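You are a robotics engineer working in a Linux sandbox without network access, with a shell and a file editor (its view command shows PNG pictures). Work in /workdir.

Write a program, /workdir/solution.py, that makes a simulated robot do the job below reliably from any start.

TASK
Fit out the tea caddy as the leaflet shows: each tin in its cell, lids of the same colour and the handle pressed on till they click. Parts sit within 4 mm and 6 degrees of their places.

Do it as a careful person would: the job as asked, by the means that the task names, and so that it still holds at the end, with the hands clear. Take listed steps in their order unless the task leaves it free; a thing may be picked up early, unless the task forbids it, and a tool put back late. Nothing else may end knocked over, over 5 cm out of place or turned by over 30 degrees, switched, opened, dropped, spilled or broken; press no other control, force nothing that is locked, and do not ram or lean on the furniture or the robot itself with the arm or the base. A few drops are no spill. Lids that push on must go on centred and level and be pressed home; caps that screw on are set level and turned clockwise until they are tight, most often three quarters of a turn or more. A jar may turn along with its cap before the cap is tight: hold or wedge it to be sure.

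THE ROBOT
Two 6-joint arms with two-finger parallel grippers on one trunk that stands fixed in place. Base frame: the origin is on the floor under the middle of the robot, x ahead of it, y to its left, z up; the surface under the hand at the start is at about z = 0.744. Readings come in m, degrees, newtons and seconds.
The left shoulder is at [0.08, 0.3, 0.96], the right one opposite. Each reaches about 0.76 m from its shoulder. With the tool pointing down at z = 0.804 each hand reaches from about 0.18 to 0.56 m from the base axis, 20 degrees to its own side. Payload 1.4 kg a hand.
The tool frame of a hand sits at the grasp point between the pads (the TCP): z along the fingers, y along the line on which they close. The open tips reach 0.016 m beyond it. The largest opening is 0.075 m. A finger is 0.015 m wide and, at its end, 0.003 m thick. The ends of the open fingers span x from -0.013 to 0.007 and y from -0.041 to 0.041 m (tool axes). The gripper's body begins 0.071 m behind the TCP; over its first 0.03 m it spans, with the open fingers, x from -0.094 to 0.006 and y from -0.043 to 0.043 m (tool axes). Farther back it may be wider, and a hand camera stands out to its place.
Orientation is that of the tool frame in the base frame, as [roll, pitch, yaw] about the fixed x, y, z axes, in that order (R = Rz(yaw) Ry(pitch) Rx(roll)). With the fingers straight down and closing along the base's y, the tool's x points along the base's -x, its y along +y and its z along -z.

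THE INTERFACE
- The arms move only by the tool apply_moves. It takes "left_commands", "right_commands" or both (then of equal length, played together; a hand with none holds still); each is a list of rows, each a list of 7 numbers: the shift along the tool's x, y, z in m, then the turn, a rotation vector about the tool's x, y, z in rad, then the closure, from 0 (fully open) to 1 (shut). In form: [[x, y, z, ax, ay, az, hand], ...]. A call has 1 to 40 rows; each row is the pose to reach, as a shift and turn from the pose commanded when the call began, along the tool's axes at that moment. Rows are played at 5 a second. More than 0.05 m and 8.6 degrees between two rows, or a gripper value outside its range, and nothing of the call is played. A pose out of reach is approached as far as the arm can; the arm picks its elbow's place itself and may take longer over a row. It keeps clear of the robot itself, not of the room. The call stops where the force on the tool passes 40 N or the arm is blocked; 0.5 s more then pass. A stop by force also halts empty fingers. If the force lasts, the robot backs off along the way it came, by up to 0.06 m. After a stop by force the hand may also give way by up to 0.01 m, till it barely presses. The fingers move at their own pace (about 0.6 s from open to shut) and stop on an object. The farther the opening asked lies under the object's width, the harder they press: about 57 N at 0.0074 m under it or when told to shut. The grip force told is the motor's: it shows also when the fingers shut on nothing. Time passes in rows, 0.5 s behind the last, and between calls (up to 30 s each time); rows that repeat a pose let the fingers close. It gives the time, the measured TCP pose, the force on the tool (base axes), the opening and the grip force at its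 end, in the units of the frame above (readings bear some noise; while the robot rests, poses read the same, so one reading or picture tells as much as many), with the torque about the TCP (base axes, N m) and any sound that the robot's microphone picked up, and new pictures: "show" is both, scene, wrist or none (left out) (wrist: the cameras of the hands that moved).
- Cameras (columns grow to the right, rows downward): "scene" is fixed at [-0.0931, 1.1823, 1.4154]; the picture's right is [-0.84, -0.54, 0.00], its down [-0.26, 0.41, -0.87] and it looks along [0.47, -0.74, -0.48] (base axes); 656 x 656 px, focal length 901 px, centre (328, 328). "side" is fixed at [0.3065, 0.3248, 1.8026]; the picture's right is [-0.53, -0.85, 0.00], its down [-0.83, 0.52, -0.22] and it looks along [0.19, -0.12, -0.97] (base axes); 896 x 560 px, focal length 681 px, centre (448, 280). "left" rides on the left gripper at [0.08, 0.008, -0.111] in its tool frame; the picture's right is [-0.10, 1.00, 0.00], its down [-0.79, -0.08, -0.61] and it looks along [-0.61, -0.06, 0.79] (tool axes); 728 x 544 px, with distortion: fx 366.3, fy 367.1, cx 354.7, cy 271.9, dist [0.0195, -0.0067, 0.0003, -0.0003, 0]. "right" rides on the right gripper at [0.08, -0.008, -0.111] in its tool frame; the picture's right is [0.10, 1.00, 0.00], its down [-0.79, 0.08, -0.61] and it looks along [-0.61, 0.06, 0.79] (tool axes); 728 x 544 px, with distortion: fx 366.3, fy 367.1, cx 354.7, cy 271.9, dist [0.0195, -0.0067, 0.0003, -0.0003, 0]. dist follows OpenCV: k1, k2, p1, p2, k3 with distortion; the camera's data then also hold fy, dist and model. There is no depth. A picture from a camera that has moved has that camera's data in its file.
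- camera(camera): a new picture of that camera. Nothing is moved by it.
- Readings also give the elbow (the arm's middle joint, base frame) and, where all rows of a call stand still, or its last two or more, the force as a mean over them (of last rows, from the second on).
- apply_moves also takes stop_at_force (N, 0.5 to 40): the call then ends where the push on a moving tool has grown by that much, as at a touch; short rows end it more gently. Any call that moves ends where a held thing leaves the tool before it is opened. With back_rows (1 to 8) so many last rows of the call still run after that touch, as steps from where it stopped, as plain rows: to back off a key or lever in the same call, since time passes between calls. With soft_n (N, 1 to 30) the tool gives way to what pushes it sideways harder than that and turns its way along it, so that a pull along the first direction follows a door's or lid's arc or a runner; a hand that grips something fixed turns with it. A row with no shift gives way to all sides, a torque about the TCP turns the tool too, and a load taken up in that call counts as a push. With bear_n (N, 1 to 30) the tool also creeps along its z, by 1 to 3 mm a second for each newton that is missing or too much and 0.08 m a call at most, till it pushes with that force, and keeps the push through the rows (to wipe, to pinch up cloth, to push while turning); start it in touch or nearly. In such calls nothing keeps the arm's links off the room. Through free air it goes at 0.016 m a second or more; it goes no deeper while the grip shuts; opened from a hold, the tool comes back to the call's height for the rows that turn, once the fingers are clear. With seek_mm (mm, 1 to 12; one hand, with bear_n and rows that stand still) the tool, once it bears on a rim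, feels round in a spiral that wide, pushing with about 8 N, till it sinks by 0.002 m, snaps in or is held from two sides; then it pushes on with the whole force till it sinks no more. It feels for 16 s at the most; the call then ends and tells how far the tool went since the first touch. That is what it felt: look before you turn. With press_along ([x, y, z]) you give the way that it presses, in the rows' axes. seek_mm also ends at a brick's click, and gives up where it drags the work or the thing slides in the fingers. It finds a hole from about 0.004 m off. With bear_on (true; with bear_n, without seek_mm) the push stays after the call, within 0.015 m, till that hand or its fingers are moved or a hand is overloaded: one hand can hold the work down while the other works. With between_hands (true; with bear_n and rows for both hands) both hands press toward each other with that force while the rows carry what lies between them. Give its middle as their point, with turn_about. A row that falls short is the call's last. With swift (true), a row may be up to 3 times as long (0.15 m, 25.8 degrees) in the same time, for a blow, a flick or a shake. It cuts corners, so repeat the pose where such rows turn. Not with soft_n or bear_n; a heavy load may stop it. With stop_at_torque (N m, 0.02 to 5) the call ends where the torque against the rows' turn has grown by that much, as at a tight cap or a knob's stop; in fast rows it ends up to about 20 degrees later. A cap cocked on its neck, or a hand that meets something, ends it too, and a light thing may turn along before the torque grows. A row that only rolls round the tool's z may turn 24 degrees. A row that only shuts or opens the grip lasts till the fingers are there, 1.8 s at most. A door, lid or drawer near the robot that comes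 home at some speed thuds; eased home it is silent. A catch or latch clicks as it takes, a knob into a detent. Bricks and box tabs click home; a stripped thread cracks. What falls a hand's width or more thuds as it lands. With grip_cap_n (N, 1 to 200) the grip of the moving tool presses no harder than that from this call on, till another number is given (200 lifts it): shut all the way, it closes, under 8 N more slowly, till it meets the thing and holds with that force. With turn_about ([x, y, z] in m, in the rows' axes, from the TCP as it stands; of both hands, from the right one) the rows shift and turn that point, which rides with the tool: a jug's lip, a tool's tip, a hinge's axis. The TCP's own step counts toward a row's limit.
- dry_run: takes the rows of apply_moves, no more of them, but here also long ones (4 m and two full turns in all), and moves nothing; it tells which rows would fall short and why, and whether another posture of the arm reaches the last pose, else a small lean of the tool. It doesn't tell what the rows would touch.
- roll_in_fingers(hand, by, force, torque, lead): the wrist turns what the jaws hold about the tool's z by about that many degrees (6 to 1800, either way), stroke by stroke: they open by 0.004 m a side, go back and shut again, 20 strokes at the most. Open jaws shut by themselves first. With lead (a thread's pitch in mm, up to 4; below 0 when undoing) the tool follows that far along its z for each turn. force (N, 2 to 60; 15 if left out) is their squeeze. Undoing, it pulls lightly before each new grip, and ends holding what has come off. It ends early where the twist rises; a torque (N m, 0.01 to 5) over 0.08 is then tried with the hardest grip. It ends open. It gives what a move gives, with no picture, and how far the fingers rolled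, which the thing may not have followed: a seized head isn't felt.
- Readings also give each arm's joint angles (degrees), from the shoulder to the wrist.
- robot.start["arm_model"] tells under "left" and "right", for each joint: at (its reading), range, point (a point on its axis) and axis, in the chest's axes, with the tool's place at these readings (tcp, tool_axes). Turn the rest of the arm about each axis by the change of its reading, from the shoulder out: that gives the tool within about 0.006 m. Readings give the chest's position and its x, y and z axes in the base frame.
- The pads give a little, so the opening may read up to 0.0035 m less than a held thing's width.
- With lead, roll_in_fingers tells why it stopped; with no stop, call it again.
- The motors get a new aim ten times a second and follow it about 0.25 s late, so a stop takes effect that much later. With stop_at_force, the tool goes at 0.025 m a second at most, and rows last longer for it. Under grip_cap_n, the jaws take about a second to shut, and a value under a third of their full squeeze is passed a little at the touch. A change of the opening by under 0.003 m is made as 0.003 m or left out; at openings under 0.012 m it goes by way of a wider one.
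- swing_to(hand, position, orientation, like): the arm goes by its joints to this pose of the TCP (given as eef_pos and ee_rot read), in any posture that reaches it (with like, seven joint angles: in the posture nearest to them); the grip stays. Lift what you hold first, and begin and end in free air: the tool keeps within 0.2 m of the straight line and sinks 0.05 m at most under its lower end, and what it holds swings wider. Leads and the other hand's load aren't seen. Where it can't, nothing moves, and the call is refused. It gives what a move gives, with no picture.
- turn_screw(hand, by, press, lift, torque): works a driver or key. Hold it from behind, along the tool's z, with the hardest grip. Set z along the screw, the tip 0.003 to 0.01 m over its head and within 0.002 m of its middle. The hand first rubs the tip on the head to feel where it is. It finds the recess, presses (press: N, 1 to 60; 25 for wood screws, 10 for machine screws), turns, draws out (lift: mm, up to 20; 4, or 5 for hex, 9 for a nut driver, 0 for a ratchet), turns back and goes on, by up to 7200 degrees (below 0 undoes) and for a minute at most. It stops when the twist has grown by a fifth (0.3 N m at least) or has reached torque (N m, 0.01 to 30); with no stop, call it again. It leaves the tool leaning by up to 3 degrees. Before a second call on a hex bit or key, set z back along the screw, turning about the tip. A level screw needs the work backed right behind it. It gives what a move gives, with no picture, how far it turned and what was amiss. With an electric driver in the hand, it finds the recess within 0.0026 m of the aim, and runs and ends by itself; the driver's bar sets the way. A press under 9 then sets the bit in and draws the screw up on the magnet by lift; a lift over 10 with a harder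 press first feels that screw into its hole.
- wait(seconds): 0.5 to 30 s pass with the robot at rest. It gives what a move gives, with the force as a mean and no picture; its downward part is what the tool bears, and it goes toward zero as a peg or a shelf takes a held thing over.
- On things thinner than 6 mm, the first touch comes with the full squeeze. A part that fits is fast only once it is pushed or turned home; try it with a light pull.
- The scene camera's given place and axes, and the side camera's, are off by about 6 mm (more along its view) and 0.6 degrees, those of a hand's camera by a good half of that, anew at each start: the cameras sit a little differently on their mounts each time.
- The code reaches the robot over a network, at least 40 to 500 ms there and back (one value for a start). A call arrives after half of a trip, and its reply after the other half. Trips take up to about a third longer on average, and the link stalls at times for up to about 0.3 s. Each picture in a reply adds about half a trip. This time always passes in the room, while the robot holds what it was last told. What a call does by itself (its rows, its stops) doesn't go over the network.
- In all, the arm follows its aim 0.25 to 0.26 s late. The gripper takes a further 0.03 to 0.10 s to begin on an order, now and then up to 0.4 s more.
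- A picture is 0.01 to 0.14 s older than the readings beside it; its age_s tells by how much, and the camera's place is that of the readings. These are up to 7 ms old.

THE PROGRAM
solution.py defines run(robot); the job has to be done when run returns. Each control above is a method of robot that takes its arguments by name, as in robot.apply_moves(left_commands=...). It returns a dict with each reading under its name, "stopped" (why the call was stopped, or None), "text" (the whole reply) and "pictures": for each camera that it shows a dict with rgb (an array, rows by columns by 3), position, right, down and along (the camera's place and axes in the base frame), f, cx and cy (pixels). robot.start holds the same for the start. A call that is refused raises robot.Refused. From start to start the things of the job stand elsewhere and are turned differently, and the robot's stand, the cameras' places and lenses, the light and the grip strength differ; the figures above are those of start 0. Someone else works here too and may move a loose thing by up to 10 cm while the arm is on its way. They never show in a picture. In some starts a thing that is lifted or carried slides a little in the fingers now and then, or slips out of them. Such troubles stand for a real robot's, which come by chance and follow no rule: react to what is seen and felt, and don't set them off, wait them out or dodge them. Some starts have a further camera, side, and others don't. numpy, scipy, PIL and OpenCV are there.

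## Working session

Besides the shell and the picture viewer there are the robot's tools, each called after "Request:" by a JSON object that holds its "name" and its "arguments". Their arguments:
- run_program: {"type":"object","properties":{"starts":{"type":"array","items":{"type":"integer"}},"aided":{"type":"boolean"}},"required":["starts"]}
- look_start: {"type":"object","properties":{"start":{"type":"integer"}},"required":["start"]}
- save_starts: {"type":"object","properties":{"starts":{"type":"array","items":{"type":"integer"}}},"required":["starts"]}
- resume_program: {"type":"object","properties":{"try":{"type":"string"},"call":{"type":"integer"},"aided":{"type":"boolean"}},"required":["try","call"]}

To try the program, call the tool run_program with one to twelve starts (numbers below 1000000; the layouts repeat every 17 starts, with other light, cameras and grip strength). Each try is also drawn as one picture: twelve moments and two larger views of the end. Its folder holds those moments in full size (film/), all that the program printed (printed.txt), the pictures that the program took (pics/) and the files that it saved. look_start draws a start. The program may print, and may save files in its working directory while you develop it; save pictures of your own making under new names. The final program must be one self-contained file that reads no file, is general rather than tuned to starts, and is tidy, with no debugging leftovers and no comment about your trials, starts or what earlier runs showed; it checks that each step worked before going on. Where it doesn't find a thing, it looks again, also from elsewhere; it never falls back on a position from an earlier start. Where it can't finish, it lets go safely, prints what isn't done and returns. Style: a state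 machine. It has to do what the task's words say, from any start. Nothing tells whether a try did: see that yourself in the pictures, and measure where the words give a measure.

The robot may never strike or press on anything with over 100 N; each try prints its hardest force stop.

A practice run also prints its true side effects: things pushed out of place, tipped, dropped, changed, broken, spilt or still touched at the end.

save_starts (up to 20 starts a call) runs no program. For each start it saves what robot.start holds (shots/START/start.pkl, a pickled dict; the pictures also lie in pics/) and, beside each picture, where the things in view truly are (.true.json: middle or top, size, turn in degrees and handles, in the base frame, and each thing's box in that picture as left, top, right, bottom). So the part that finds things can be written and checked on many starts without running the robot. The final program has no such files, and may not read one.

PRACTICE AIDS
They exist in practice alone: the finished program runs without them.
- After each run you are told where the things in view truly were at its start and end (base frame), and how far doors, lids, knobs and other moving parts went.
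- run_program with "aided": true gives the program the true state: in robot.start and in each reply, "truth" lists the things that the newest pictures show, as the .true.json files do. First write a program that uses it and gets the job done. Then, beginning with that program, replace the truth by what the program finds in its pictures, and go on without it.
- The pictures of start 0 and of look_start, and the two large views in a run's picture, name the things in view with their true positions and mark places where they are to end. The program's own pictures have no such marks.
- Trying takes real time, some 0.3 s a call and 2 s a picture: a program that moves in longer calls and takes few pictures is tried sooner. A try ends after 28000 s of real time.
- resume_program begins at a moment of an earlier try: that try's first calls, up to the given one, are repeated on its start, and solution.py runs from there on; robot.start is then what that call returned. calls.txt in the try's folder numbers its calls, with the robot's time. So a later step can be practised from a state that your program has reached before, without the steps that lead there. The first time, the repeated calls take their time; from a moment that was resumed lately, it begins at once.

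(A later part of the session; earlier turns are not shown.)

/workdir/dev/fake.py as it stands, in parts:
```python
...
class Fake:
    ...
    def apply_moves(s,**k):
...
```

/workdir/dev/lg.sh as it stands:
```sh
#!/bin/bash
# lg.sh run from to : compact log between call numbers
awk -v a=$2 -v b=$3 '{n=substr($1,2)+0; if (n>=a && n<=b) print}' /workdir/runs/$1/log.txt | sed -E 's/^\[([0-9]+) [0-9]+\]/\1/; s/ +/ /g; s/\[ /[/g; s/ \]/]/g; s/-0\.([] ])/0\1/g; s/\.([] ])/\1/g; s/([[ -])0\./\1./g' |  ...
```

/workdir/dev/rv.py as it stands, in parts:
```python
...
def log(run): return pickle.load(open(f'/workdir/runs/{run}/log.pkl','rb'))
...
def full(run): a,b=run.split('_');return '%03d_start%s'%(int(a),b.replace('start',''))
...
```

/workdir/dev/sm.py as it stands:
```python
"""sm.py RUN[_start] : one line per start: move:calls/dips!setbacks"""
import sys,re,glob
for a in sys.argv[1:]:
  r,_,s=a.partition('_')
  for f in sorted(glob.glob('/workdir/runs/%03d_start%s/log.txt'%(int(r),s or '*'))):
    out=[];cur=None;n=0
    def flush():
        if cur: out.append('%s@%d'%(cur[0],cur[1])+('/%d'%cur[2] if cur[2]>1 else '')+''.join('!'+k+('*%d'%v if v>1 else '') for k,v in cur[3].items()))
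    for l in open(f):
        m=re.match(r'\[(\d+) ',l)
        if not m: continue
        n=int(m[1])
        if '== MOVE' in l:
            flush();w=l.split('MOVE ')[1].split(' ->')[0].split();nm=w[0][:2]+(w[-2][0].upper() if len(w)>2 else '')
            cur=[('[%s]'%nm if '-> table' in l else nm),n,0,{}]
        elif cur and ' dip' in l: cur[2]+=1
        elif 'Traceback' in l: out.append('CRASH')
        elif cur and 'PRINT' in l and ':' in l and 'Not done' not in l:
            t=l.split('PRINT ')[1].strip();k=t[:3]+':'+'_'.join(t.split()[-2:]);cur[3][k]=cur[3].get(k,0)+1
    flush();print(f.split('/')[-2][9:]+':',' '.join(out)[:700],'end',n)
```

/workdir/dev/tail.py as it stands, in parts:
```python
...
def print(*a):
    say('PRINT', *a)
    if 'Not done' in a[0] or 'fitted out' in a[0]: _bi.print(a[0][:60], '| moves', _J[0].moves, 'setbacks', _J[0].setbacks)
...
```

Request:
{"name": "run_program", "arguments": {"starts": [29,33,7,2,14,6,10,13,15,5,30,23], "aided": true}}

```text
start 29: the program ran to its end; ended at 1134 s after 483 calls; force stops 0; side effects: none; picture: runs/019_start29/film.png
truly, at the start (base frame, m): tea caddy middle [0.437, 0.13, 0.756], turned -81.0 degrees; long divider middle [0.564, -0.134, 0.758], turned -65.0 degrees; short divider middle [0.491, -0.168, 0.758], turned -65.0 degrees; short divider middle [0.528, -0.151, 0.758], turned -65.0 degrees; green tea tin middle [0.336, 0.377, 0.77], turned -107.0 degrees; red tea tin middle [0.423, 0.342, 0.77], turned 16.0 degrees; yellow tea tin middle [0.352, 0.295, 0.77], turned 161.0 degrees; blue tea tin middle [0.593, 0.174, 0.77], turned -87.0 degrees; orange tea tin middle [0.253, 0.318, 0.77], turned 62.0 degrees; purple tea tin middle [0.527, 0.31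, 0.77], turned 166.0 degrees; green tin lid middle [0.319, 0.039, 0.741], turned 116.0 degrees; red tin lid middle [0.229, 0.217, 0.741], turned -133.0 degrees; yellow tin lid middle [0.287, 0.131, 0.741], turned -61.0 degrees; blue tin lid middle [0.344, -0.231, 0.741], turned -12.0 degrees; orange tin lid middle [0.386, -0.083, 0.741], turned -163.0 degrees; purple tin lid middle [0.287, -0.105, 0.741], turned 180.0 degrees
truly, at the end (base frame, m): tea caddy middle [0.408, 0.106, 0.756], turned -81.0 degrees; long divider middle [0.408, 0.106, 0.759], turned 99.0 degrees; short divider middle [0.413, 0.077, 0.759], turned 9.0 degrees; short divider middle [0.403, 0.135, 0.759], turned 9.0 degrees; green tea tin middle [0.425, 0.17, 0.776], turned -50.0 degrees; red tea tin middle [0.434, 0.112, 0.776], turned -14.0 degrees; yellow tea tin middle [0.444, 0.054, 0.776], turned -148.0 degrees; blue tea tin middle [0.367, 0.159, 0.776], turned -2.0 degrees; orange tea tin middle [0.376, 0.103, 0.776], turned 22.0 degrees; purple tea tin middle [0.387, 0.045, 0.776], turned 137.0 degrees; green tin lid middle [0.425, 0.17, 0.809], turned -45.0 degrees; red tin lid middle [0.434, 0.112, 0.809], turned -34.0 degrees; yellow tin lid middle [0.444, 0.054, 0.809], turned 98.0 degrees; blue tin lid middle [0.367, 0.159, 0.809], turned 66.0 degrees; orange tin lid middle [0.376, 0.103, 0.809], turned -144.0 degrees; purple tin lid middle [0.387, 0.045, 0.809], turned 9.0 degrees
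The caddy is fitted out. | moves 19 setbacks 1

start 33: the program ran to its end; ended at 1271 s after 554 calls; force stops 0; side effects: none; picture: runs/019_start33/film.png
truly, at the start (base frame, m): tea caddy middle [0.529, 0.007, 0.754], turned 89.0 degrees; long divider middle [0.507, -0.235, 0.756], turned -100.0 degrees; short divider middle [0.429, -0.221, 0.756], turned -100.0 degrees; short divider middle [0.468, -0.228, 0.756], turned -100.0 degrees; green tea tin middle [0.632, 0.293, 0.767], turned -26.0 degrees; red tea tin middle [0.442, 0.346, 0.767], turned 94.0 degrees; yellow tea tin middle [0.459, 0.265, 0.767], turned -13.0 degrees; blue tea tin middle [0.758, 0.318, 0.767], turned -97.0 degrees; orange tea tin middle [0.659, 0.008, 0.767], turned -160.0 degrees; purple tea tin middle [0.718, 0.12, 0.767], turned -73.0 degrees; green tin lid middle [0.367, -0.124, 0.739], turned 75.0 degrees; red tin lid middle [0.466, 0.177, 0.739], turned 157.0 degrees; yellow tin lid middle [0.665, -0.11, 0.739], turned 134.0 degrees; blue tin lid middle [0.317, -0.224, 0.739], turned 169.0 degrees; orange tin lid middle [0.389, -0.385, 0.739], turned -58.0 degrees; purple tin lid middle [0.409, 0.094, 0.739], turned 13.0 degrees
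truly, at the end (base frame, m): tea caddy middle [0.497, -0.003, 0.754], turned 87.0 degrees; long divider middle [0.496, -0.003, 0.757], turned -93.0 degrees; short divider middle [0.495, -0.032, 0.757], turned 177.0 degrees; short divider middle [0.498, 0.027, 0.757], turned 177.0 degrees; green tea tin middle [0.462, -0.059, 0.773], turned 147.0 degrees; red tea tin middle [0.466, 0.001, 0.773], turned 31.0 degrees; yellow tea tin middle [0.468, 0.057, 0.773], turned 153.0 degrees; blue tea tin middle [0.521, -0.061, 0.773], turned -87.0 degrees; orange tea tin middle [0.524, -0.003, 0.773], turned 176.0 degrees; purple tea tin middle [0.527, 0.057, 0.773], turned -48.0 degrees; green tin lid middle [0.462, -0.059, 0.807], turned 2.0 degrees; red tin lid middle [0.466, 0.001, 0.807], turned -66.0 degrees; yellow tin lid middle [0.468, 0.057, 0.807], turned 111.0 degrees; blue tin lid middle [0.521, -0.061, 0.807], turned 126.0 degrees; orange tin lid middle [0.524, -0.003, 0.807], turned 59.0 degrees; purple tin lid middle [0.527, 0.057, 0.807], turned 19.0 degrees
The caddy is fitted out. | moves 24 setbacks 1

start 7: the program ran to its end; ended at 1606 s after 583 calls; force stops 0; side effects: none; picture: runs/019_start7/film.png
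truly, at the start (base frame, m): tea caddy middle [0.534, 0.052, 0.756], turned -96.0 degrees; long divider middle [0.62, -0.194, 0.758], turned -86.0 degrees; short divider middle [0.54, -0.2, 0.758], turned -86.0 degrees; short divider middle [0.58, -0.197, 0.758], turned -86.0 degrees; green tea tin middle [0.421, 0.395, 0.769], turned -47.0 degrees; red tea tin middle [0.655, 0.363, 0.769], turned 42.0 degrees; yellow tea tin middle [0.402, 0.172, 0.769], turned 159.0 degrees; blue tea tin middle [0.592, 0.257, 0.769], turned 1.0 degrees; orange tea tin middle [0.39, 0.261, 0.769], turned -178.0 degrees; purple tea tin middle [0.473, 0.258, 0.769], turned 76.0 degrees; green tin lid middle [0.366, -0.048, 0.741], turned 89.0 degrees; red tin lid middle [0.672, 0.071, 0.741], turned 164.0 degrees; yellow tin lid middle [0.458, -0.363, 0.741], turned -97.0 degrees; blue tin lid middle [0.381, -0.259, 0.741], turned 170.0 degrees; orange tin lid middle [0.453, -0.255, 0.741], turned -99.0 degrees; purple tin lid middle [0.41, 0.028, 0.741], turned 3.0 degrees
truly, at the end (base frame, m): tea caddy middle [0.443, 0.03, 0.756], turned -71.0 degrees; long divider middle [0.443, 0.03, 0.759], turned -71.0 degrees; short divider middle [0.433, 0.058, 0.759], turned -161.0 degrees; short divider middle [0.452, 0.003, 0.759], turned -161.0 degrees; green tea tin middle [0.45, 0.097, 0.775], turned 82.0 degrees; red tea tin middle [0.468, 0.041, 0.775], turned 11.0 degrees; yellow tea tin middle [0.487, -0.015, 0.775], turned 157.0 degrees; blue tea tin middle [0.394, 0.077, 0.775], turned -111.0 degrees; orange tea tin middle [0.413, 0.022, 0.775], turned -109.0 degrees; purple tea tin middle [0.432, -0.036, 0.775], turned 15.0 degrees; green tin lid middle [0.45, 0.097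, 0.809], turned -53.0 degrees; red tin lid middle [0.468, 0.041, 0.809], turned 152.0 degrees; yellow tin lid middle [0.487, -0.015, 0.809], turned -28.0 degrees; blue tin lid middle [0.394, 0.077, 0.809], turned -61.0 degrees; orange tin lid middle [0.413, 0.022, 0.809], turned 118.0 degrees; purple tin lid middle [0.432, -0.036, 0.809], turned 41.0 degrees
The caddy is fitted out. | moves 26 setbacks 0

start 2: the program ran to its end; ended at 1647 s after 592 calls; force stops 0; side effects: none; picture: runs/019_start2/film.png
truly, at the start (base frame, m): tea caddy middle [0.624, -0.019, 0.769], turned 22.0 degrees; long divider middle [0.779, -0.236, 0.771], turned -68.0 degrees; short divider middle [0.704, -0.266, 0.771], turned -68.0 degrees; short divider middle [0.742, -0.251, 0.771], turned -68.0 degrees; green tea tin middle [0.528, 0.336, 0.783], turned -81.0 degrees; red tea tin middle [0.664, 0.277, 0.783], turned 118.0 degrees; yellow tea tin middle [0.469, 0.184, 0.783], turned 83.0 degrees; blue tea tin middle [0.433, 0.282, 0.783], turned 109.0 degrees; orange tea tin middle [0.512, 0.1, 0.783], turned 161.0 degrees; purple tea tin middle [0.606, 0.398, 0.783], turned -33.0 degrees; green tin lid middle [0.472, -0.113, 0.754], turned 1.0 degrees; red tin lid middle [0.378, 0.198, 0.754], turned 15.0 degrees; yellow tin lid middle [0.599, -0.166, 0.754], turned -79.0 degrees; blue tin lid middle [0.532, -0.413, 0.754], turned -179.0 degrees; orange tin lid middle [0.608, -0.297, 0.754], turned -4.0 degrees; purple tin lid middle [0.631, 0.155, 0.754], turned 20.0 degrees
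truly, at the end (base frame, m): tea caddy middle [0.454, 0.01, 0.769], turned -1.0 degrees; long divider middle [0.454, 0.01, 0.772], turned -1.0 degrees; short divider middle [0.424, 0.011, 0.772], turned 89.0 degrees; short divider middle [0.483, 0.01, 0.772], turned 89.0 degrees; green tea tin middle [0.396, 0.039, 0.789], turned 18.0 degrees; red tea tin middle [0.452, 0.042, 0.789], turned 86.0 degrees; yellow tea tin middle [0.511, 0.039, 0.789], turned 59.0 degrees; blue tea tin middle [0.393, -0.017, 0.789], turned 57.0 degrees; orange tea tin middle [0.453, -0.018, 0.789], turned -71.0 degrees; purple tea tin middle [0.51, -0.018, 0.789], turned -99.0 degrees; green tin lid middle [0.396, 0.039, 0.822], turned -150.0 degrees; red tin lid middle [0.452, 0.042, 0.822], turned 54.0 degrees; yellow tin lid middle [0.511, 0.039, 0.822], turned -31.0 degrees; blue tin lid middle [0.393, -0.017, 0.822], turned 129.0 degrees; orange tin lid middle [0.453, -0.018, 0.822], turned -136.0 degrees; purple tin lid middle [0.51, -0.018, 0.822], turned -22.0 degrees
The caddy is fitted out. | moves 24 setbacks 0

start 14: the program ran to its end; ended at 3232 s after 1001 calls; force stops 0; side effects: caddy tin orange on the floor; picture: runs/019_start14/film.png
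truly, at the start (base frame, m): tea caddy middle [0.725, 0.168, 0.755], turned -111.0 degrees; long divider middle [0.564, -0.251, 0.757], turned -123.0 degrees; short divider middle [0.497, -0.208, 0.757], turned -123.0 degrees; short divider middle [0.531, -0.23, 0.757], turned -123.0 degrees; green tea tin middle [0.443, 0.258, 0.769], turned 3.0 degrees; red tea tin middle [0.587, 0.374, 0.769], turned 49.0 degrees; yellow tea tin middle [0.473, 0.334, 0.769], turned -110.0 degrees; blue tea tin middle [0.598, 0.205, 0.769], turned 143.0 degrees; orange tea tin middle [0.736, 0.361, 0.769], turned 58.0 degrees; purple tea tin middle [0.527, 0.083, 0.769], turned 169.0 degrees; green tin lid middle [0.378, -0.247, 0.74], turned -159.0 degrees; red tin lid middle [0.434, 0.091, 0.74], turned 77.0 degrees; yellow tin lid middle [0.382, -0.03, 0.74], turned 7.0 degrees; blue tin lid middle [0.544, -0.047, 0.74], turned -38.0 degrees; orange tin lid middle [0.718, -0.256, 0.74], turned -121.0 degrees; purple tin lid middle [0.399, -0.157, 0.74], turned -134.0 degrees
truly, at the end (base frame, m): tea caddy middle [0.476, -0.003, 0.755], turned -88.0 degrees; long divider middle [0.476, -0.003, 0.758], turned -88.0 degrees; short divider middle [0.477, -0.032, 0.758], turned -178.0 degrees; short divider middle [0.475, 0.027, 0.758], turned -178.0 degrees; green tea tin middle [0.502, 0.058, 0.775], turned -158.0 degrees; red tea tin middle [0.504, 0.0, 0.775], turned -19.0 degrees; yellow tea tin middle [0.505, -0.059, 0.775], turned -148.0 degrees; blue tea tin middle [0.497, 0.215, 0.769], turned -174.0 degrees; orange tea tin middle [0.782, 0.711, 0.018], turned -111.0 degrees; purple tea tin middle [0.447, -0.063, 0.775], turned 20.0 degrees; green tin lid middle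 [0.378, -0.247, 0.74], turned -159.0 degrees; red tin lid middle [0.348, -0.327, 0.74], turned 148.0 degrees; yellow tin lid middle [0.382, -0.03, 0.74], turned 7.0 degrees; blue tin lid middle [0.42, 0.169, 0.74], turned -19.0 degrees; orange tin lid middle [0.718, -0.256, 0.74], turned -121.0 degrees; purple tin lid middle [0.399, -0.157, 0.74], turned -134.0 degrees
              ~~~~~~~~~~~~~~~~~~~~~~^^^^^^^^^^^^^^^^^^^^^^^^^^^^^^^^^^^^^^^^^^^^^^^^^^^^^^^^^^^^^^^^^^^^^^^^^^^^^
  File "solution.py", line 2162, in call
    if _N[0] > 1000: raise RuntimeError('too many calls')
                     ^^^^^^^^^^^^^^^^^^^^^^^^^^^^^^^^^^^^
RuntimeError: too many calls

start 6: the program ran to its end; ended at 1456 s after 590 calls; force stops 0; side effects: none; picture: runs/019_start6/film.png
truly, at the start (base frame, m): tea caddy middle [0.553, -0.002, 0.768], turned -92.0 degrees; long divider middle [0.609, -0.289, 0.77], turned -86.0 degrees; short divider middle [0.529, -0.294, 0.77], turned -86.0 degrees; short divider middle [0.569, -0.291, 0.77], turned -86.0 degrees; green tea tin middle [0.386, 0.334, 0.782], turned 132.0 degrees; red tea tin middle [0.568, 0.179, 0.782], turned -149.0 degrees; yellow tea tin middle [0.476, 0.211, 0.782], turned -85.0 degrees; blue tea tin middle [0.562, 0.38, 0.782], turned -80.0 degrees; orange tea tin middle [0.673, 0.276, 0.782], turned 144.0 degrees; purple tea tin middle [0.66, 0.182, 0.782], turned 125.0 degrees; green tin lid middle [0.42, -0.052, 0.753], turned 148.0 degrees; red tin lid middle [0.383, 0.058, 0.753], turned -41.0 degrees; yellow tin lid middle [0.445, -0.207, 0.753], turned 73.0 degrees; blue tin lid middle [0.785, -0.267, 0.753], turned 31.0 degrees; orange tin lid middle [0.359, -0.256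, 0.753], turned -91.0 degrees; purple tin lid middle [0.357, -0.165, 0.753], turned 63.0 degrees
truly, at the end (base frame, m): tea caddy middle [0.431, -0.052, 0.768], turned -116.0 degrees; long divider middle [0.431, -0.052, 0.771], turned 64.0 degrees; short divider middle [0.444, -0.026, 0.771], turned -26.0 degrees; short divider middle [0.419, -0.078, 0.771], turned 154.0 degrees; green tea tin middle [0.481, -0.012, 0.788], turned 117.0 degrees; red tea tin middle [0.456, -0.063, 0.788], turned 145.0 degrees; yellow tea tin middle [0.431, -0.115, 0.788], turned -151.0 degrees; blue tea tin middle [0.428, 0.013, 0.788], turned -129.0 degrees; orange tea tin middle [0.403, -0.039, 0.788], turned 158.0 degrees; purple tea tin middle [0.377, -0.094, 0.788], turned 156.0 degrees; green tin lid middle [0.481, -0.012, 0.821], turned -61.0 degrees; red tin lid middle [0.456, -0.063, 0.821], turned 101.0 degrees; yellow tin lid middle [0.431, -0.115, 0.821], turned 166.0 degrees; blue tin lid middle [0.428, 0.013, 0.821], turned 66.0 degrees; orange tin lid middle [0.403, -0.039, 0.821], turned 4.0 degrees; purple tin lid middle [0.377, -0.094, 0.821], turned 27.0 degrees
The caddy is fitted out. | moves 26 setbacks 0

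start 10: the program ran to its end; ended at 3149 s after 1001 calls; force stops 0; side effects: caddy lid red on the floor; picture: runs/019_start10/film.png
truly, at the start (base frame, m): tea caddy middle [0.589, 0.099, 0.765], turned -105.0 degrees; long divider middle [0.57, -0.166, 0.767], turned -101.0 degrees; short divider middle [0.491, -0.15, 0.767], turned -101.0 degrees; short divider middle [0.531, -0.158, 0.767], turned -101.0 degrees; green tea tin middle [0.493, 0.503, 0.778], turned 131.0 degrees; red tea tin middle [0.753, 0.211, 0.778], turned 7.0 degrees; yellow tea tin middle [0.544, 0.361, 0.778], turned 153.0 degrees; blue tea tin middle [0.716, 0.053, 0.778], turned 108.0 degrees; orange tea tin middle [0.681, 0.45, 0.778], turned 3.0 degrees; purple tea tin middle [0.472, 0.182, 0.778], turned 46.0 degrees; green tin lid middle [0.439, -0.003, 0.75], turned 5.0 degrees; red tin lid middle [0.368, 0.181, 0.75], turned 164.0 degrees; yellow tin lid middle [0.44, -0.313, 0.75], turned -146.0 degrees; blue tin lid middle [0.793, -0.158, 0.75], turned -36.0 degrees; orange tin lid middle [0.337, -0.13, 0.75], turned -81.0 degrees; purple tin lid middle [0.454, 0.364, 0.75], turned -61.0 degrees
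truly, at the end (base frame, m): 
              ~~~~~~~~~~~~~~~~~~~~~~^^^^^^^^^^^^^^^^^^^^^^^^^^^^^^^^^^^^^^^^^^^^^^^^^^^^^^^^^^^^^^^^^^^^^^^^^^^^^
  File "solution.py", line 2162, in call
    if _N[0] > 1000: raise RuntimeError('too many calls')
                     ^^^^^^^^^^^^^^^^^^^^^^^^^^^^^^^^^^^^
RuntimeError: too many calls

start 13: the program ran to its end; ended at 1508 s after 641 calls; force stops 0; side effects: none; picture: runs/019_start13/film.png
truly, at the start (base frame, m): tea caddy middle [0.462, 0.107, 0.757], turned -81.0 degrees; long divider middle [0.609, -0.185, 0.759], turned -80.0 degrees; short divider middle [0.53, -0.198, 0.759], turned -80.0 degrees; short divider middle [0.57, -0.191, 0.759], turned -80.0 degrees; green tea tin middle [0.286, 0.414, 0.77], turned 126.0 degrees; red tea tin middle [0.567, 0.496, 0.77], turned 149.0 degrees; yellow tea tin middle [0.499, 0.297, 0.77], turned -113.0 degrees; blue tea tin middle [0.367, 0.309, 0.77], turned -40.0 degrees; orange tea tin middle [0.485, 0.46, 0.77], turned 160.0 degrees; purple tea tin middle [0.617, 0.233, 0.77], turned 11.0 degrees; green tin lid middle [0.313, 0.01, 0.742], turned -88.0 degrees; red tin lid middle [0.323, 0.122, 0.742], turned 144.0 degrees; yellow tin lid middle [0.441, -0.211, 0.742], turned -70.0 degrees; blue tin lid middle [0.34, -0.068, 0.742], turned -172.0 degrees; orange tin lid middle [0.742, -0.163, 0.742], turned 178.0 degrees; purple tin lid middle [0.28, 0.271, 0.742], turned -127.0 degrees
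truly, at the end (base frame, m): tea caddy middle [0.423, 0.014, 0.757], turned -81.0 degrees; long divider middle [0.423, 0.014, 0.76], turned -81.0 degrees; short divider middle [0.418, 0.044, 0.76], turned -171.0 degrees; short divider middle [0.427, -0.014, 0.76], turned -171.0 degrees; green tea tin middle [0.443, 0.079, 0.776], turned 157.0 degrees; red tea tin middle [0.45, 0.021, 0.776], turned 68.0 degrees; yellow tea tin middle [0.459, -0.039, 0.776], turned -140.0 degrees; blue tea tin middle [0.384, 0.067, 0.776], turned -161.0 degrees; orange tea tin middle [0.392, 0.009, 0.776], turned 6.0 degrees; purple tea tin middle [0.404, -0.046, 0.776], turned -9.0 degrees; green tin lid middle [0.443, 0.079, 0.81], turned 110.0 degrees; red tin lid middle [0.45, 0.021, 0.81], turned -113.0 degrees; yellow tin lid middle [0.459, -0.039, 0.81], turned -42.0 degrees; blue tin lid middle [0.384, 0.067, 0.81], turned -142.0 degrees; orange tin lid middle [0.392, 0.009, 0.81], turned 125.0 degrees; purple tin lid middle [0.404, -0.046, 0.81], turned 103.0 degrees
The caddy is fitted out. | moves 27 setbacks 0

start 15: the program ran to its end; ended at 2491 s after 1001 calls; force stops 0; side effects: caddy lid orange is still touched; picture: runs/019_start15/film.png
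truly, at the start (base frame, m): tea caddy middle [0.497, 0.373, 0.765], turned -166.0 degrees; long divider middle [0.56, 0.047, 0.767], turned -82.0 degrees; short divider middle [0.481, 0.035, 0.767], turned -82.0 degrees; short divider middle [0.521, 0.041, 0.767], turned -82.0 degrees; green tea tin middle [0.549, 0.588, 0.779], turned 95.0 degrees; red tea tin middle [0.4, 0.49, 0.779], turned -101.0 degrees; yellow tea tin middle [0.387, 0.573, 0.779], turned 119.0 degrees; blue tea tin middle [0.332, 0.36, 0.779], turned 70.0 degrees; orange tea tin middle [0.224, 0.401, 0.779], turned 72.0 degrees; purple tea tin middle [0.283, 0.537, 0.779], turned 71.0 degrees; green tin lid middle [0.429, 0.22, 0.75], turned -84.0 degrees; red tin lid middle [0.207, 0.497, 0.75], turned -156.0 degrees; yellow tin lid middle [0.408, -0.087, 0.75], turned 102.0 degrees; blue tin lid middle [0.655, 0.142, 0.75], turned 21.0 degrees; orange tin lid middle [0.326, -0.012, 0.75], turned 89.0 degrees; purple tin lid middle [0.351, 0.112, 0.75], turned 144.0 degrees
truly, at the end (base frame, m): tea caddy middle [0.481, 0.372, 0.765], turned -166.0 degrees; long divider middle [0.481, 0.372, 0.768], turned 14.0 degrees; short divider middle [0.509, 0.379, 0.768], turned -76.0 degrees; short divider middle [0.452, 0.365, 0.768], turned -76.0 degrees; green tea tin middle [0.543, 0.357, 0.785], turned 58.0 degrees; red tea tin middle [0.486, 0.345, 0.785], turned 170.0 degrees; yellow tea tin middle [0.429, 0.33, 0.785], turned 13.0 degrees; blue tea tin middle [0.529, 0.416, 0.785], turned 171.0 degrees; orange tea tin middle [0.472, 0.399, 0.785], turned 170.0 degrees; purple tea tin middle [0.415, 0.385, 0.785], turned 54.0 degrees; green tin lid middle [0.543, 0.357, 0.818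], turned -80.0 degrees; red tin lid middle [0.486, 0.345, 0.818], turned -117.0 degrees; yellow tin lid middle [0.408, -0.087, 0.75], turned 102.0 degrees; blue tin lid middle [0.529, 0.416, 0.818], turned 66.0 degrees; orange tin lid middle [0.473, 0.399, 0.837], turned -77.0 degrees; purple tin lid middle [0.351, 0.112, 0.75], turned 144.0 degrees
              ~~~~~~~~~~~~~~~~~~~~~~^^^^^^^^^^^^^^^^^^^^^^^^^^^^^^^^^^^^^^^^^^^^^^^^^^^^^^^^^^^^^^^^^^^^^^^^^^^^^
  File "solution.py", line 2162, in call
    if _N[0] > 1000: raise RuntimeError('too many calls')
                     ^^^^^^^^^^^^^^^^^^^^^^^^^^^^^^^^^^^^
RuntimeError: too many calls

start 5: the program ran to its end; ended at 1435 s after 601 calls; force stops 0; side effects: none; picture: runs/019_start5/film.png
truly, at the start (base frame, m): tea caddy middle [0.608, -0.029, 0.764], turned -78.0 degrees; long divider middle [0.751, -0.257, 0.766], turned -88.0 degrees; short divider middle [0.671, -0.26, 0.766], turned -88.0 degrees; short divider middle [0.711, -0.258, 0.766], turned -88.0 degrees; green tea tin middle [0.425, 0.292, 0.777], turned -79.0 degrees; red tea tin middle [0.77, 0.048, 0.777], turned -108.0 degrees; yellow tea tin middle [0.652, 0.154, 0.777], turned 66.0 degrees; blue tea tin middle [0.779, 0.262, 0.777], turned -120.0 degrees; orange tea tin middle [0.496, 0.13, 0.777], turned 52.0 degrees; purple tea tin middle [0.662, 0.318, 0.777], turned -115.0 degrees; green tin lid middle [0.567, -0.203, 0.749], turned -137.0 degrees; red tin lid middle [0.363, 0.066, 0.749], turned -95.0 degrees; yellow tin lid middle [0.583, -0.344, 0.749], turned 114.0 degrees; blue tin lid middle [0.461, -0.184, 0.749], turned -158.0 degrees; orange tin lid middle [0.602, -0.451, 0.749], turned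 -19.0 degrees; purple tin lid middle [0.459, 0.003, 0.749], turned -156.0 degrees
truly, at the end (base frame, m): tea caddy middle [0.446, -0.021, 0.764], turned -91.0 degrees; long divider middle [0.446, -0.02, 0.767], turned -91.0 degrees; short divider middle [0.446, -0.05, 0.767], turned 179.0 degrees; short divider middle [0.447, 0.009, 0.767], turned 179.0 degrees; green tea tin middle [0.474, 0.039, 0.783], turned -83.0 degrees; red tea tin middle [0.475, -0.019, 0.783], turned 171.0 degrees; yellow tea tin middle [0.472, -0.078, 0.783], turned 44.0 degrees; blue tea tin middle [0.417, 0.039, 0.783], turned -120.0 degrees; orange tea tin middle [0.415, -0.019, 0.783], turned -161.0 degrees; purple tea tin middle [0.414, -0.077, 0.783], turned -85.0 degrees; green tin lid middle [0.474, 0.039, 0.817], turned -108.0 degrees; red tin lid middle [0.475, -0.019, 0.817], turned 51.0 degrees; yellow tin lid middle [0.472, -0.078, 0.817], turned 3.0 degrees; blue tin lid middle [0.417, 0.039, 0.817], turned -116.0 degrees; orange tin lid middle [0.415, -0.019, 0.817], turned 51.0 degrees; purple tin lid middle [0.414, -0.077, 0.817], turned 63.0 degrees
The caddy is fitted out. | moves 27 setbacks 0

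start 30: the program ran to its end; ended at 1942 s after 756 calls; force stops 0; side effects: none; picture: runs/019_start30/film.png
truly, at the start (base frame, m): tea caddy middle [0.518, 0.064, 0.772], turned -81.0 degrees; long divider middle [0.665, -0.228, 0.774], turned -80.0 degrees; short divider middle [0.586, -0.241, 0.774], turned -80.0 degrees; short divider middle [0.625, -0.235, 0.774], turned -80.0 degrees; green tea tin middle [0.342, 0.371, 0.785], turned 126.0 degrees; red tea tin middle [0.623, 0.452, 0.785], turned 149.0 degrees; yellow tea tin middle [0.555, 0.253, 0.785], turned -113.0 degrees; blue tea tin middle [0.423, 0.265, 0.785], turned -40.0 degrees; orange tea tin middle [0.541, 0.417, 0.785], turned 160.0 degrees; purple tea tin middle [0.673, 0.189, 0.785], turned 11.0 degrees; green tin lid middle [0.369, -0.033, 0.757], turned -88.0 degrees; red tin lid middle [0.379, 0.078, 0.757], turned 144.0 degrees; yellow tin lid middle [0.497, -0.255, 0.757], turned -70.0 degrees; blue tin lid middle [0.396, -0.111, 0.757], turned -172.0 degrees; orange tin lid middle [0.798, -0.206, 0.757], turned 178.0 degrees; purple tin lid middle [0.336, 0.227, 0.757], turned -127.0 degrees
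truly, at the end (base frame, m): tea caddy middle [0.449, 0.006, 0.772], turned -93.0 degrees; long divider middle [0.448, 0.006, 0.775], turned 87.0 degrees; short divider middle [0.45, 0.036, 0.775], turned -3.0 degrees; short divider middle [0.447, -0.023, 0.775], turned -3.0 degrees; green tea tin middle [0.482, 0.066, 0.791], turned -176.0 degrees; red tea tin middle [0.476, 0.006, 0.791], turned 68.0 degrees; yellow tea tin middle [0.474, -0.054, 0.791], turned -155.0 degrees; blue tea tin middle [0.42, 0.068, 0.791], turned -102.0 degrees; orange tea tin middle [0.417, 0.006, 0.791], turned -86.0 degrees; purple tea tin middle [0.415, -0.049, 0.791], turned -36.0 degrees; green tin lid middle [0.482, 0.066, 0.825], turned -131.0 degrees; red tin lid middle [0.476, 0.006, 0.825], turned -82.0 degrees; yellow tin lid middle [0.474, -0.054, 0.825], turned 37.0 degrees; blue tin lid middle [0.42, 0.068, 0.825], turned 56.0 degrees; orange tin lid middle [0.417, 0.006, 0.825], turned -131.0 degrees; purple tin lid middle [0.415, -0.049, 0.825], turned 111.0 degrees
The caddy is fitted out. | moves 61 setbacks 2

start 23: the program ran to its end; ended at 1541 s after 538 calls; force stops 0; side effects: none; picture: runs/019_start23/film.png
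truly, at the start (base frame, m): tea caddy middle [0.503, -0.001, 0.754], turned -92.0 degrees; long divider middle [0.559, -0.288, 0.756], turned -86.0 degrees; short divider middle [0.479, -0.293, 0.756], turned -86.0 degrees; short divider middle [0.519, -0.29, 0.756], turned -86.0 degrees; green tea tin middle [0.336, 0.335, 0.768], turned 132.0 degrees; red tea tin middle [0.518, 0.18, 0.768], turned -149.0 degrees; yellow tea tin middle [0.426, 0.212, 0.768], turned -85.0 degrees; blue tea tin middle [0.512, 0.381, 0.768], turned -80.0 degrees; orange tea tin middle [0.623, 0.277, 0.768], turned 144.0 degrees; purple tea tin middle [0.61, 0.184, 0.768], turned 125.0 degrees; green tin lid middle [0.37, -0.05, 0.739], turned 148.0 degrees; red tin lid middle [0.333, 0.059, 0.739], turned -41.0 degrees; yellow tin lid middle [0.395, -0.206, 0.739], turned 73.0 degrees; blue tin lid middle [0.735, -0.266, 0.739], turned 31.0 degrees; orange tin lid middle [0.309, -0.255, 0.739], turned -91.0 degrees; purple tin lid middle [0.307, -0.163, 0.739], turned 63.0 degrees
truly, at the end (base frame, m): tea caddy middle [0.435, -0.008, 0.754], turned -73.0 degrees; long divider middle [0.434, -0.008, 0.757], turned 107.0 degrees; short divider middle [0.426, 0.021, 0.757], turned 17.0 degrees; short divider middle [0.443, -0.035, 0.757], turned -163.0 degrees; green tea tin middle [0.445, 0.059, 0.774], turned -172.0 degrees; red tea tin middle [0.46, 0.002, 0.774], turned 23.0 degrees; yellow tea tin middle [0.477, -0.054, 0.774], turned -120.0 degrees; blue tea tin middle [0.388, 0.041, 0.774], turned 86.0 degrees; orange tea tin middle [0.404, -0.015, 0.774], turned 40.0 degrees; purple tea tin middle [0.421, -0.071, 0.774], turned 119.0 degrees; green tin lid middle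 [0.445, 0.059, 0.807], turned -5.0 degrees; red tin lid middle [0.46, 0.002, 0.807], turned 160.0 degrees; yellow tin lid middle [0.477, -0.054, 0.807], turned 16.0 degrees; blue tin lid middle [0.388, 0.041, 0.807], turned 7.0 degrees; orange tin lid middle [0.404, -0.015, 0.807], turned -45.0 degrees; purple tin lid middle [0.421, -0.071, 0.807], turned 170.0 degrees
The caddy is fitted out. | moves 23 setbacks 1
```

```bash
cd /workdir; cp -r src src_019; export OMP_NUM_THREADS=1; python dev/sm.py 19 | sed -E 's/ [a-z][a-z][TL]@[0-9]+( |$)/ . /g; s/ [a-z][a-z][TL]@[0-9]+( |$)/ . /g; s/\. /./g' | cut -c1-520
```

```text
10: [grL]@8 [puT]@25 [ca]@42 loD@61/2 fiD@122 seD@170/18!LOW:is_stuck*2!ENT:go_in seD@480/2 CRASH grT@537!SEA:be_seen*16 end 1001
13: [ca]@8 [yeL]@27 [ra]@44 loD@60 fiD@99 fiD@102 seD@156 ...........[orL]@478 [ha]@490 [orL]@512 [ra]@531 .orL@544/2 ha@577 [ra]@621 end 641
14: [blL]@8 [blT]@23 [puT]@39 [reT]@57 [reL]@75 [reL]@93 [grT]@108 [ca]@125 loD@155 fiD@196/2 seD@253/2!LOW:is_stuck ....CRASH orT@421!CAR:measured_one!SEA:be_seen*17 end 1001
15: loD@8 fiD@52 seD@98 ........blL@318!REA:free_path blL@319!REA:free_path blL@320!REA:free_path .reL@368!GRI:red_lid reL@385/16!ENT:go_in CRASH orL@798/5 end 1001
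2: [orT]@8 [ca]@25 [yeL]@46 [blL]@62 [orL]@77 [ra]@93 loD@115 fiD@158/2 seD@210 ............ha@536 [ra]@567 end 592
23: [ra]@8 [ca]@21 loD@36 fiD@81 seD@110 ...........[ha]@437 .ha@485!REA:it_was ha@491 end 538
29: loD@8 fiD@58 seD@93 .....blT@267!LIF:measured_one .......ha@446 end 483
30: [ca]@8 [yeL]@24 [ra]@41 loD@58 fiD@105/2!LOW:is_stuck seD@180 .....puT@358!LIF:measured_one ......[orL]@516 [orL]@519 [orL]@536 [orL]@538 [orL]@558 [ha]@560 [orL]@578 [orL]@580 .[orL]@598 .[orL]@602 .[orL]@606 .[orL]@610 .[orL]@614 .[orL]@618 .[orL]@622 .[orL]@626 .[orL]@630 .[orL]@634 .[orL]@638 .[orL]@642 .[orL]@646 .[orL]@650 [orL]@652 [orL]@668 .ha@706 [ra]@736 end 756
33: loD@8 fiD@52 seD@84 ...grT@178!LIF:measured_one .............ha@471/8 end 554
5: [puL]@8 [ca]@26 [grL]@47 [yeL]@63 [blL]@80 [ra]@94 [ra]@119 [ra]@137 loD@148 fiD@182 seD@210 ..[reT]@289 ..........ha@543 [ra]@576 end 601
6: [grL]@8 [ca]@11 [yeL]@32 [ra]@46 loD@60 fiD@97 seD@127 ...........[blL]@470 [blL]@482 [blL]@499 .ha@536 [ra]@571 end 590
7: [orL]@8 [puL]@23 [ca]@38 [ra]@57 [ca]@71 [ra]@84 loD@96 fiD@128 seD@189 ............ha@522 [ra]@564 end 583
```

```bash
cd /workdir && export OMP_NUM_THREADS=1; cat > dev/track.py <<'E'
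"""track.py run name : the true path of a thing (changes only)"""
import sys; sys.path.insert(0,'/workdir/dev')
from rv import *
last=None;ln=0
for e in log(full(sys.argv[1])):
    for t in e['r'].get('truth') or []:
        if t['name']==sys.argv[2]:
            c=np.array(t['centre'])*1e3
            if last is None or norm(c-last)>float((sys.argv+[4])[3]): print('(%d)%d:%s/%d'%(ln,e['n'],c.round().astype(int),t['tilt']),end=' ');last=c
            ln=e['n']
print()
E
python dev/track.py 19_10 "red tin lid"; python dev/track.py 19_14 "orange tea tin"; dev/lg.sh 019_start14 421 434 150;  grep -n "LOWER\|stuck" runs/019_start10/log.txt | head -8 | cut -c1-60
```

```text
(0)0:[368 181 750]/0 (211)212:[363 183 750]/0 (402)403:[358 184 750]/0 
(0)0:[736 361 769]/0 (429)430:[733 361 817]/1 (430)431:[853 672  43]/152 (431)432:[782 711  18]/90 
421 look rl ca ra puT 15 [-1.7 -.4 .1] lean [-.2 -.1]
421 == MOVE orange tin left -> caddy cost 2.2 tilt 50 from [737 362] to [447 -6]
421 REACH
424 look l orT 1 
424 GRIP
425 settle 1 2 [.2 -.3 -.4 0 -.1 -.1]
426 go [-.2 -.3 -1.8 0 0 -.1] 
428 settle 2 1.50 [-.2 -.2 -1.5 0 0 -.1]
429 fingers 46 48.70 20.50
429 LIFT
430 go [2.4 0 2.2 0 -.4 0] 
430 CARRY
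431 REPLY stopped in row 5 (left hand): the held thing left the tool; the commanded pose is now the measured one ['heard: thud, thud', 'stopped in row
432 PRINT CARRY: stopped in row 5 (left hand): the held thing left the tool; the commanded pose is now the measured one
432 RECOVER
433 fingers 55 54.80 .00
433 SEARCH
110:[111 339] LOWER
151:[161 483] LOWER
190:[207 622] LOWER
201:[217 652] PRINT LOWER: the second short divider is stuck
309:[396 1137] LOWER
323:[408 1170] PRINT LOWER: the second short divider is stuc
377:[473 1342] LOWER
420:[528 1499] LOWER
```

```bash
cd /workdir && export OMP_NUM_THREADS=1; cat dev/grips.py; for r in 17 18 19; do python dev/grips.py $r; done; grep -h -A0 "fingers 46" runs/019_*/log.txt | awk '{printf "%s/%d ", $5, $6}'
```

```text
import sys; sys.path.insert(0,'/workdir/dev')
from rv import *
import os
for f in sorted(glob.glob('/workdir/runs/%03d_*'%int(sys.argv[1]))):
    run=os.path.basename(f);Lg=log(run);o=[]
    for a,b in zip(Lg[1:],Lg[2:]):
        for n,h in a['parents'].items():
            if n in SHAPES and h in HANDS and 'parents' in b:
                first=Lg[a['n']-1]['parents'][n]!=h;lost='left the tool' in (b['r']['stopped'] or '')
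                if lost or first and 'tin' in n and len(sys.argv)>2:
                    T=a['poses'][h];g=inv(a['poses'][n])@T;p=carry(g,[PAD_POINT])[0];fw=unit(np.cross(g[:3,1],(0,0,1)))
                    o.append('%s%s@%d w%.1f t%.0f x%.0f'%('LOST ' if lost else '',n[:2]+n.split()[-1][0],a['n'],a['r'][h+'_width']*1e3,np.arccos(-T[2,2])/DEG,p@fw)+(' first=%s rose %.0f rows %d %s'%(first,(b['poses'][h]-T)[2,3],len(b['kw'][h+'_commands']),b['r']['stopped'][11:17]) if lost else ''))
    print(run[9:],'; '.join(o))
0 LOST put@2485 w48.9 t2 x2 first=True rose 52 rows 10 row 9 
29 LOST blt@1387 w48.3 t32 x0 first=True rose 50 rows 10 row 9 
33 LOST yet@1502 w49.1 t10 x-0 first=True rose 51 rows 10 row 8 
4 
7 LOST blt@1209 w48.8 t20 x1 first=True rose 55 rows 10 row 9 
8 
0 
14 
2 
29 
33 
4 
7 LOST ret@711 w48.8 t38 x0 first=True rose 53 rows 10 row 10
8 
10 
13 
14 LOST ort@430 w48.7 t49 x0 first=False rose 84 rows 26 row 5 
15 
2 
23 
29 LOST blt@272 w49.0 t26 x-0 first=True rose 44 rows 11 row 9 
30 LOST put@365 w48.9 t38 x1 first=True rose 52 rows 11 row 10
33 LOST grt@184 w48.8 t32 x-0 first=True rose 60 rows 11 row 11
5 
6 
7 
49.00/21 /0 49.00/27 /0 49.10/20 /0 48.90/20 /0 48.90/20 /0 49.00/16 /0 48.90/20 /0 48.90/16 /0 49.00/21 /0 49.00/25 /0 49.00/25 /0 49.00/25 /0 49.00/25 /0 49.00/26 /0 48.70/20 /0 49.00/25 /0 48.70/20 /0 48.90/22 /0 49.00/23 /0 48.90/22 /0 48.90/22 /0 48.90/23 /0 49.00/23 /0 49.00/30 /0 49.00/33 /0 48.70/28 /0 48.80/29 /0 48.80/29 /0 48.70/28 /0 49.00/29 /0 49.20/21 /0 49.00/21 /0 49.00/21 /0 48.80/16 /0 48.80/16 /0 48.80/16 /0 49.00/23 /0 49.10/28 /0 48.80/23 /0 49.00/29 /0 48.60/22 /0 49.00/23 /0 48.80/22 /0 48.90/21 /0 48.90/20 /0 48.90/20 /0 48.90/24 /0 48.90/25 /0 48.90/20 /0 48.90/20 /0 49.10/19 /0 49.10/20 /0 48.80/19 /0 48.80/19 /0 49.10/19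 /0 48.80/19 /0 48.80/20 /0 49.10/23 /0 49.10/24 /0 48.80/19 /0 49.10/24 /0 49.10/24 /0 48.80/24 /0 49.00/21 /0 49.00/18 /0 49.00/21 /0 49.10/21 /0 49.00/21 /0 49.00/22 /0 48.80/27 /0 48.80/31 /0 49.00/33 /0 49.00/32 /0 48.80/26 /0 49.00/32 
```

```bash
cd /workdir && export OMP_NUM_THREADS=1; dev/lg.sh 019_start10 204 218 120; dev/lg.sh 019_start14 253 330 120 | grep -A11 -m1 LOWER;  python dev/track.py 19_29 "tea caddy" 2.5;  python dev/track.py 19_10 "tea caddy" 6;  grep -h "LOWER\|PRESS\|RELEASE" runs/019_start29/log.txt | awk '{printf "%s%s ",substr($3,1,1),substr($1,2)}'
```

```text
204 dip [1.1 -.6 36.7 1.1 -.9 34.8] lean [.9 -.1]
205 look lr ca ra seSD 9 [1.2 -.5 36.1 1.1 -.8 34] lean [1 -.1]
206 push [0 0 -3] felt [-6.9, -5.8, 1.8] [-.5 -3 27.4 -.5 -3.3 24.3] lean [1.5 .6]
207 look lr ca ra seSD 9 [-.5 .2 27.5 -.5 0 24.2] lean [1.6 .6]
207 LOWER
208 go [0 -1.7 -12.3 -.5 .1 .1] [-2.1 .2 28.5 -2.1 0 27] lean [.7 -.6]
209 look lr ca ra seSD 9 [-.3 .3 27.5 -.3 .3 25.6] lean [.9 -.5]
210 push [0 0 -2] felt [9.8, 7.1, 6.8] [-3.8 -.7 23.3 -3.8 -.7 19.6] lean [1.8 -.4]
211 look lr ca ra seSD 9 [-3.4 .3 27.5 -3.7 .1 18.9] lean [4.1 -.6]
212 push [0 0 -5] felt [10.1, 8.2, 9.6] [-11.6 0 23.7 -12.3 -.2 10.9] lean [6.2 -.8]
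213 look lr ca ra seSD 9 [-4.4 .2 27.9 -6.2 2.6 7.1] lean [10.1 -.8]
214 push [0 0 -9.5] felt [-1.7, -2.8, 9.7] [-3.5 .3 20.3 -5.3 2.6 -.2] lean [9.9 -.8]
215 look lr ca ra seSD 9 [-5.1 .4 30.1 -9 2.6 -.3] lean [14.7 -.9]
216 push [0 0 -16.2] felt [-4.7, -3.2, 16.8] [-4.6 -.1 25.6 -8.5 1.8 -4.7] lean [14.6 -.6]
217 look lr ca ra seSD 9 [-5 .6 30.8 -9.1 2.9 -.2] lean [14.9 -.9]
217 PRINT LOWER: the second short divider is stuck
217 RECOVER
218 go [-.8 -.5 1.1 -.1 0 -.1] [-4.9 1.4 68.9 -9 4 37.8] lean [15 -1]
218 CARRY
279 LOWER
280 go [2.9 -1.2 -7.3 -.3 -.2 0] [-3.1 0 30 -3.1 -.1 28.7] lean [.6 -.3]
281 look lr ca ra seSD 14 [-2.8 .2 30.7 -2.8 .2 28.6] lean [1 -.3]
282 go [.5 -.3 -4.4 -.2 0 .1] [-.5 .2 23.4 -.5 0 23] lean [.2 -.4]
283 look lr ca ra seSD 12 [-3.4 .2 32.1 -4.2 .3 18.7] lean [6.5 -.3]
284 push [0 0 -2] felt [-2.5, -2.3, 3.2] [-9.2 -1.3 31.2 -10.3 -1.1 15.1] lean [7.8 -.1]
285 look lr ca ra seSD 12 [-3.4 -.3 32.2 -4.5 1.5 15.5] lean [8 -.1]
286 push [0 0 -5] felt [1.1, -.1, 6.6] [-8.7 -2.9 27.2 -10.2 -1.3 8.2] lean [9.1 .4]
287 look lr ca ra seSD 12 [-4 -.7 33.2 -7.1 2.1 6.3] lean [13 .5]
288 push [0 0 -9.5] felt [-3.3, -.9, 11.5] [-4.9 -1.4 27.8 -8.1 1.2 .8] lean [13 .6]
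289 look lr ca ra seSD 12 [-8 -1.2 40.2 -13.5 2 4.8] lean [17.1 0]
290 push [0 0 -16.2] felt [-7.2, -4.0, 19.8] [-8.6 -2.2 37.7 -14 .7 2.2] lean [17.1 .3]
(0)0:[437 130 756]/0 (47)48:[429 120 756]/0 (82)83:[419 112 756]/0 (125)126:[410 104 756]/0 (473)474:[408 106 756]/0 
(0)0:[589  99 765]/0 (48)49:[569  97 765]/0 (49)50:[551  93 765]/0 (50)51:[534  91 765]/0 (51)52:[517  90 765]/0 (52)53:[499  87 765]/0 (53)54:[484  85 765]/0 (54)55:[464  83 765]/0 (55)56:[448  80 765]/0 (109)110:[442  75 765]/0 (159)160:[430  67 765]/0 (211)212:[421  64 765]/0 (402)403:[412  61 765]/0 
L49 P53 R54 L84 P88 R89 L127 P131 R132 L154 P158 R159 L177 P183 R184 L202 P206 R207 L228 P232 R233 L258 P262 R263 L292 P298 R299 L319 P319 R321 L338 P338 R340 L362 P362 R364 L386 P386 R388 L408 P408 R410 L440 P440 R442 L471 P473 R476 
```

```bash
cd /workdir && cat > solution.py <<'E'
import numpy as np
def run(robot):
    r = robot.start
    hand = max(("left", "right"), key=lambda h: r[h + "_grasp_force"])
    def show(r):
        print([(t["name"][:5], round(t["centre"][2] * 1000), t["tilt"]) for t in r.get("truth") or [] if "div" in t["name"] or "caddy" in t["name"]])
    show(r)
    show(robot.apply_moves(**{hand + "_commands": [[0, 0, 0, 0, 0, 0, 1 - 13 / 75]] * 4}, show="both"))
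E
```

```text
(no output)
```

Request:
{"name": "resume_program", "arguments": {"try": "019_start10", "call": 207, "aided": true}}

```text
start 10: the program ran to its end; ended at 625 s after 1 calls; force stops 0; side effects: none; picture: runs/020_start10/film.png
truly, at the start (base frame, m): tea caddy middle [0.589, 0.099, 0.765], turned -105.0 degrees; long divider middle [0.57, -0.166, 0.767], turned -101.0 degrees; short divider middle [0.491, -0.15, 0.767], turned -101.0 degrees; short divider middle [0.531, -0.158, 0.767], turned -101.0 degrees; green tea tin middle [0.493, 0.503, 0.778], turned 131.0 degrees; red tea tin middle [0.753, 0.211, 0.778], turned 7.0 degrees; yellow tea tin middle [0.544, 0.361, 0.778], turned 153.0 degrees; blue tea tin middle [0.716, 0.053, 0.778], turned 108.0 degrees; orange tea tin middle [0.681, 0.45, 0.778], turned 3.0 degrees; purple tea tin middle [0.472, 0.182, 0.778], turned 46.0 degrees; green tin lid middle [0.439, -0.003, 0.75], turned 5.0 degrees; red tin lid middle [0.368, 0.181, 0.75], turned 164.0 degrees; yellow tin lid middle [0.44, -0.313, 0.75], turned -146.0 degrees; blue tin lid middle [0.793, -0.158, 0.75], turned -36.0 degrees; orange tin lid middle [0.337, -0.13, 0.75], turned -81.0 degrees; purple tin lid middle [0.454, 0.364, 0.75], turned -61.0 degrees
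truly, at the end (base frame, m): tea caddy middle [0.429, 0.063, 0.765], turned -105.0 degrees; long divider middle [0.429, 0.063, 0.768], turned -105.0 degrees; short divider middle [0.419, 0.035, 0.789], turned 164.0 degrees; short divider middle [0.437, 0.092, 0.768], turned 165.0 degrees; green tea tin middle [0.493, 0.503, 0.778], turned 131.0 degrees; red tea tin middle [0.753, 0.211, 0.778], turned 7.0 degrees; yellow tea tin middle [0.544, 0.361, 0.778], turned 153.0 degrees; blue tea tin middle [0.716, 0.053, 0.778], turned 108.0 degrees; orange tea tin middle [0.681, 0.45, 0.778], turned 3.0 degrees; purple tea tin middle [0.423, 0.269, 0.778], turned 65.0 degrees; green tin lid middle [0.419, -0.097, 0.75], turned -95.0 degrees; red tin lid middle [0.368, 0.181, 0.75], turned 164.0 degrees; yellow tin lid middle [0.44, -0.313, 0.75], turned -146.0 degrees; blue tin lid middle [0.793, -0.158, 0.75], turned -36.0 degrees; orange tin lid middle [0.337, -0.13, 0.75], turned -81.0 degrees; purple tin lid middle [0.454, 0.364, 0.75], turned -61.0 degrees
[('tea c', 765, 0), ('long ', 768, 0), ('short', 801, 6), ('short', 768, 0)]
[('tea c', 765, 0), ('long ', 768, 0), ('short', 789, 17), ('short', 768, 0)]
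```

Request:
{"name": "resume_program", "arguments": {"try": "019_start29", "call": 84, "aided": true}}

```text
start 29: the program ran to its end; ended at 226 s after 1 calls; force stops 0; side effects: none; picture: runs/021_start29/film.png
truly, at the start (base frame, m): tea caddy middle [0.437, 0.13, 0.756], turned -81.0 degrees; long divider middle [0.564, -0.134, 0.758], turned -65.0 degrees; short divider middle [0.491, -0.168, 0.758], turned -65.0 degrees; short divider middle [0.528, -0.151, 0.758], turned -65.0 degrees; green tea tin middle [0.336, 0.377, 0.77], turned -107.0 degrees; red tea tin middle [0.423, 0.342, 0.77], turned 16.0 degrees; yellow tea tin middle [0.352, 0.295, 0.77], turned 161.0 degrees; blue tea tin middle [0.593, 0.174, 0.77], turned -87.0 degrees; orange tea tin middle [0.253, 0.318, 0.77], turned 62.0 degrees; purple tea tin middle [0.527, 0.31, 0.77], turned 166.0 degrees; green tin lid middle [0.319, 0.039, 0.741], turned 116.0 degrees; red tin lid middle [0.229, 0.217, 0.741], turned -133.0 degrees; yellow tin lid middle [0.287, 0.131, 0.741], turned -61.0 degrees; blue tin lid middle [0.344, -0.231, 0.741], turned -12.0 degrees; orange tin lid middle [0.386, -0.083, 0.741], turned -163.0 degrees; purple tin lid middle [0.287, -0.105, 0.741], turned 180.0 degrees
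truly, at the end (base frame, m): tea caddy middle [0.419, 0.112, 0.756], turned -81.0 degrees; long divider middle [0.419, 0.112, 0.759], turned 99.0 degrees; short divider middle [0.485, -0.17, 0.758], turned -66.0 degrees; short divider middle [0.414, 0.141, 0.763], turned 9.0 degrees; green tea tin middle [0.336, 0.377, 0.77], turned -107.0 degrees; red tea tin middle [0.423, 0.342, 0.77], turned 16.0 degrees; yellow tea tin middle [0.352, 0.295, 0.77], turned 161.0 degrees; blue tea tin middle [0.593, 0.174, 0.77], turned -87.0 degrees; orange tea tin middle [0.253, 0.318, 0.77], turned 62.0 degrees; purple tea tin middle [0.527, 0.31, 0.77], turned 166.0 degrees; green tin lid middle [0.319, 0.039, 0.741], turned 116.0 degrees; red tin lid middle [0.229, 0.217, 0.741], turned -133.0 degrees; yellow tin lid middle [0.287, 0.131, 0.741], turned -61.0 degrees; blue tin lid middle [0.344, -0.231, 0.741], turned -12.0 degrees; orange tin lid middle [0.386, -0.083, 0.741], turned -163.0 degrees; purple tin lid middle [0.287, -0.105, 0.741], turned 180.0 degrees
[('tea c', 756, 0), ('long ', 759, 0), ('short', 758, 0), ('short', 776, 3)]
[('tea c', 756, 0), ('long ', 759, 0), ('short', 758, 0), ('short', 763, 2)]
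```

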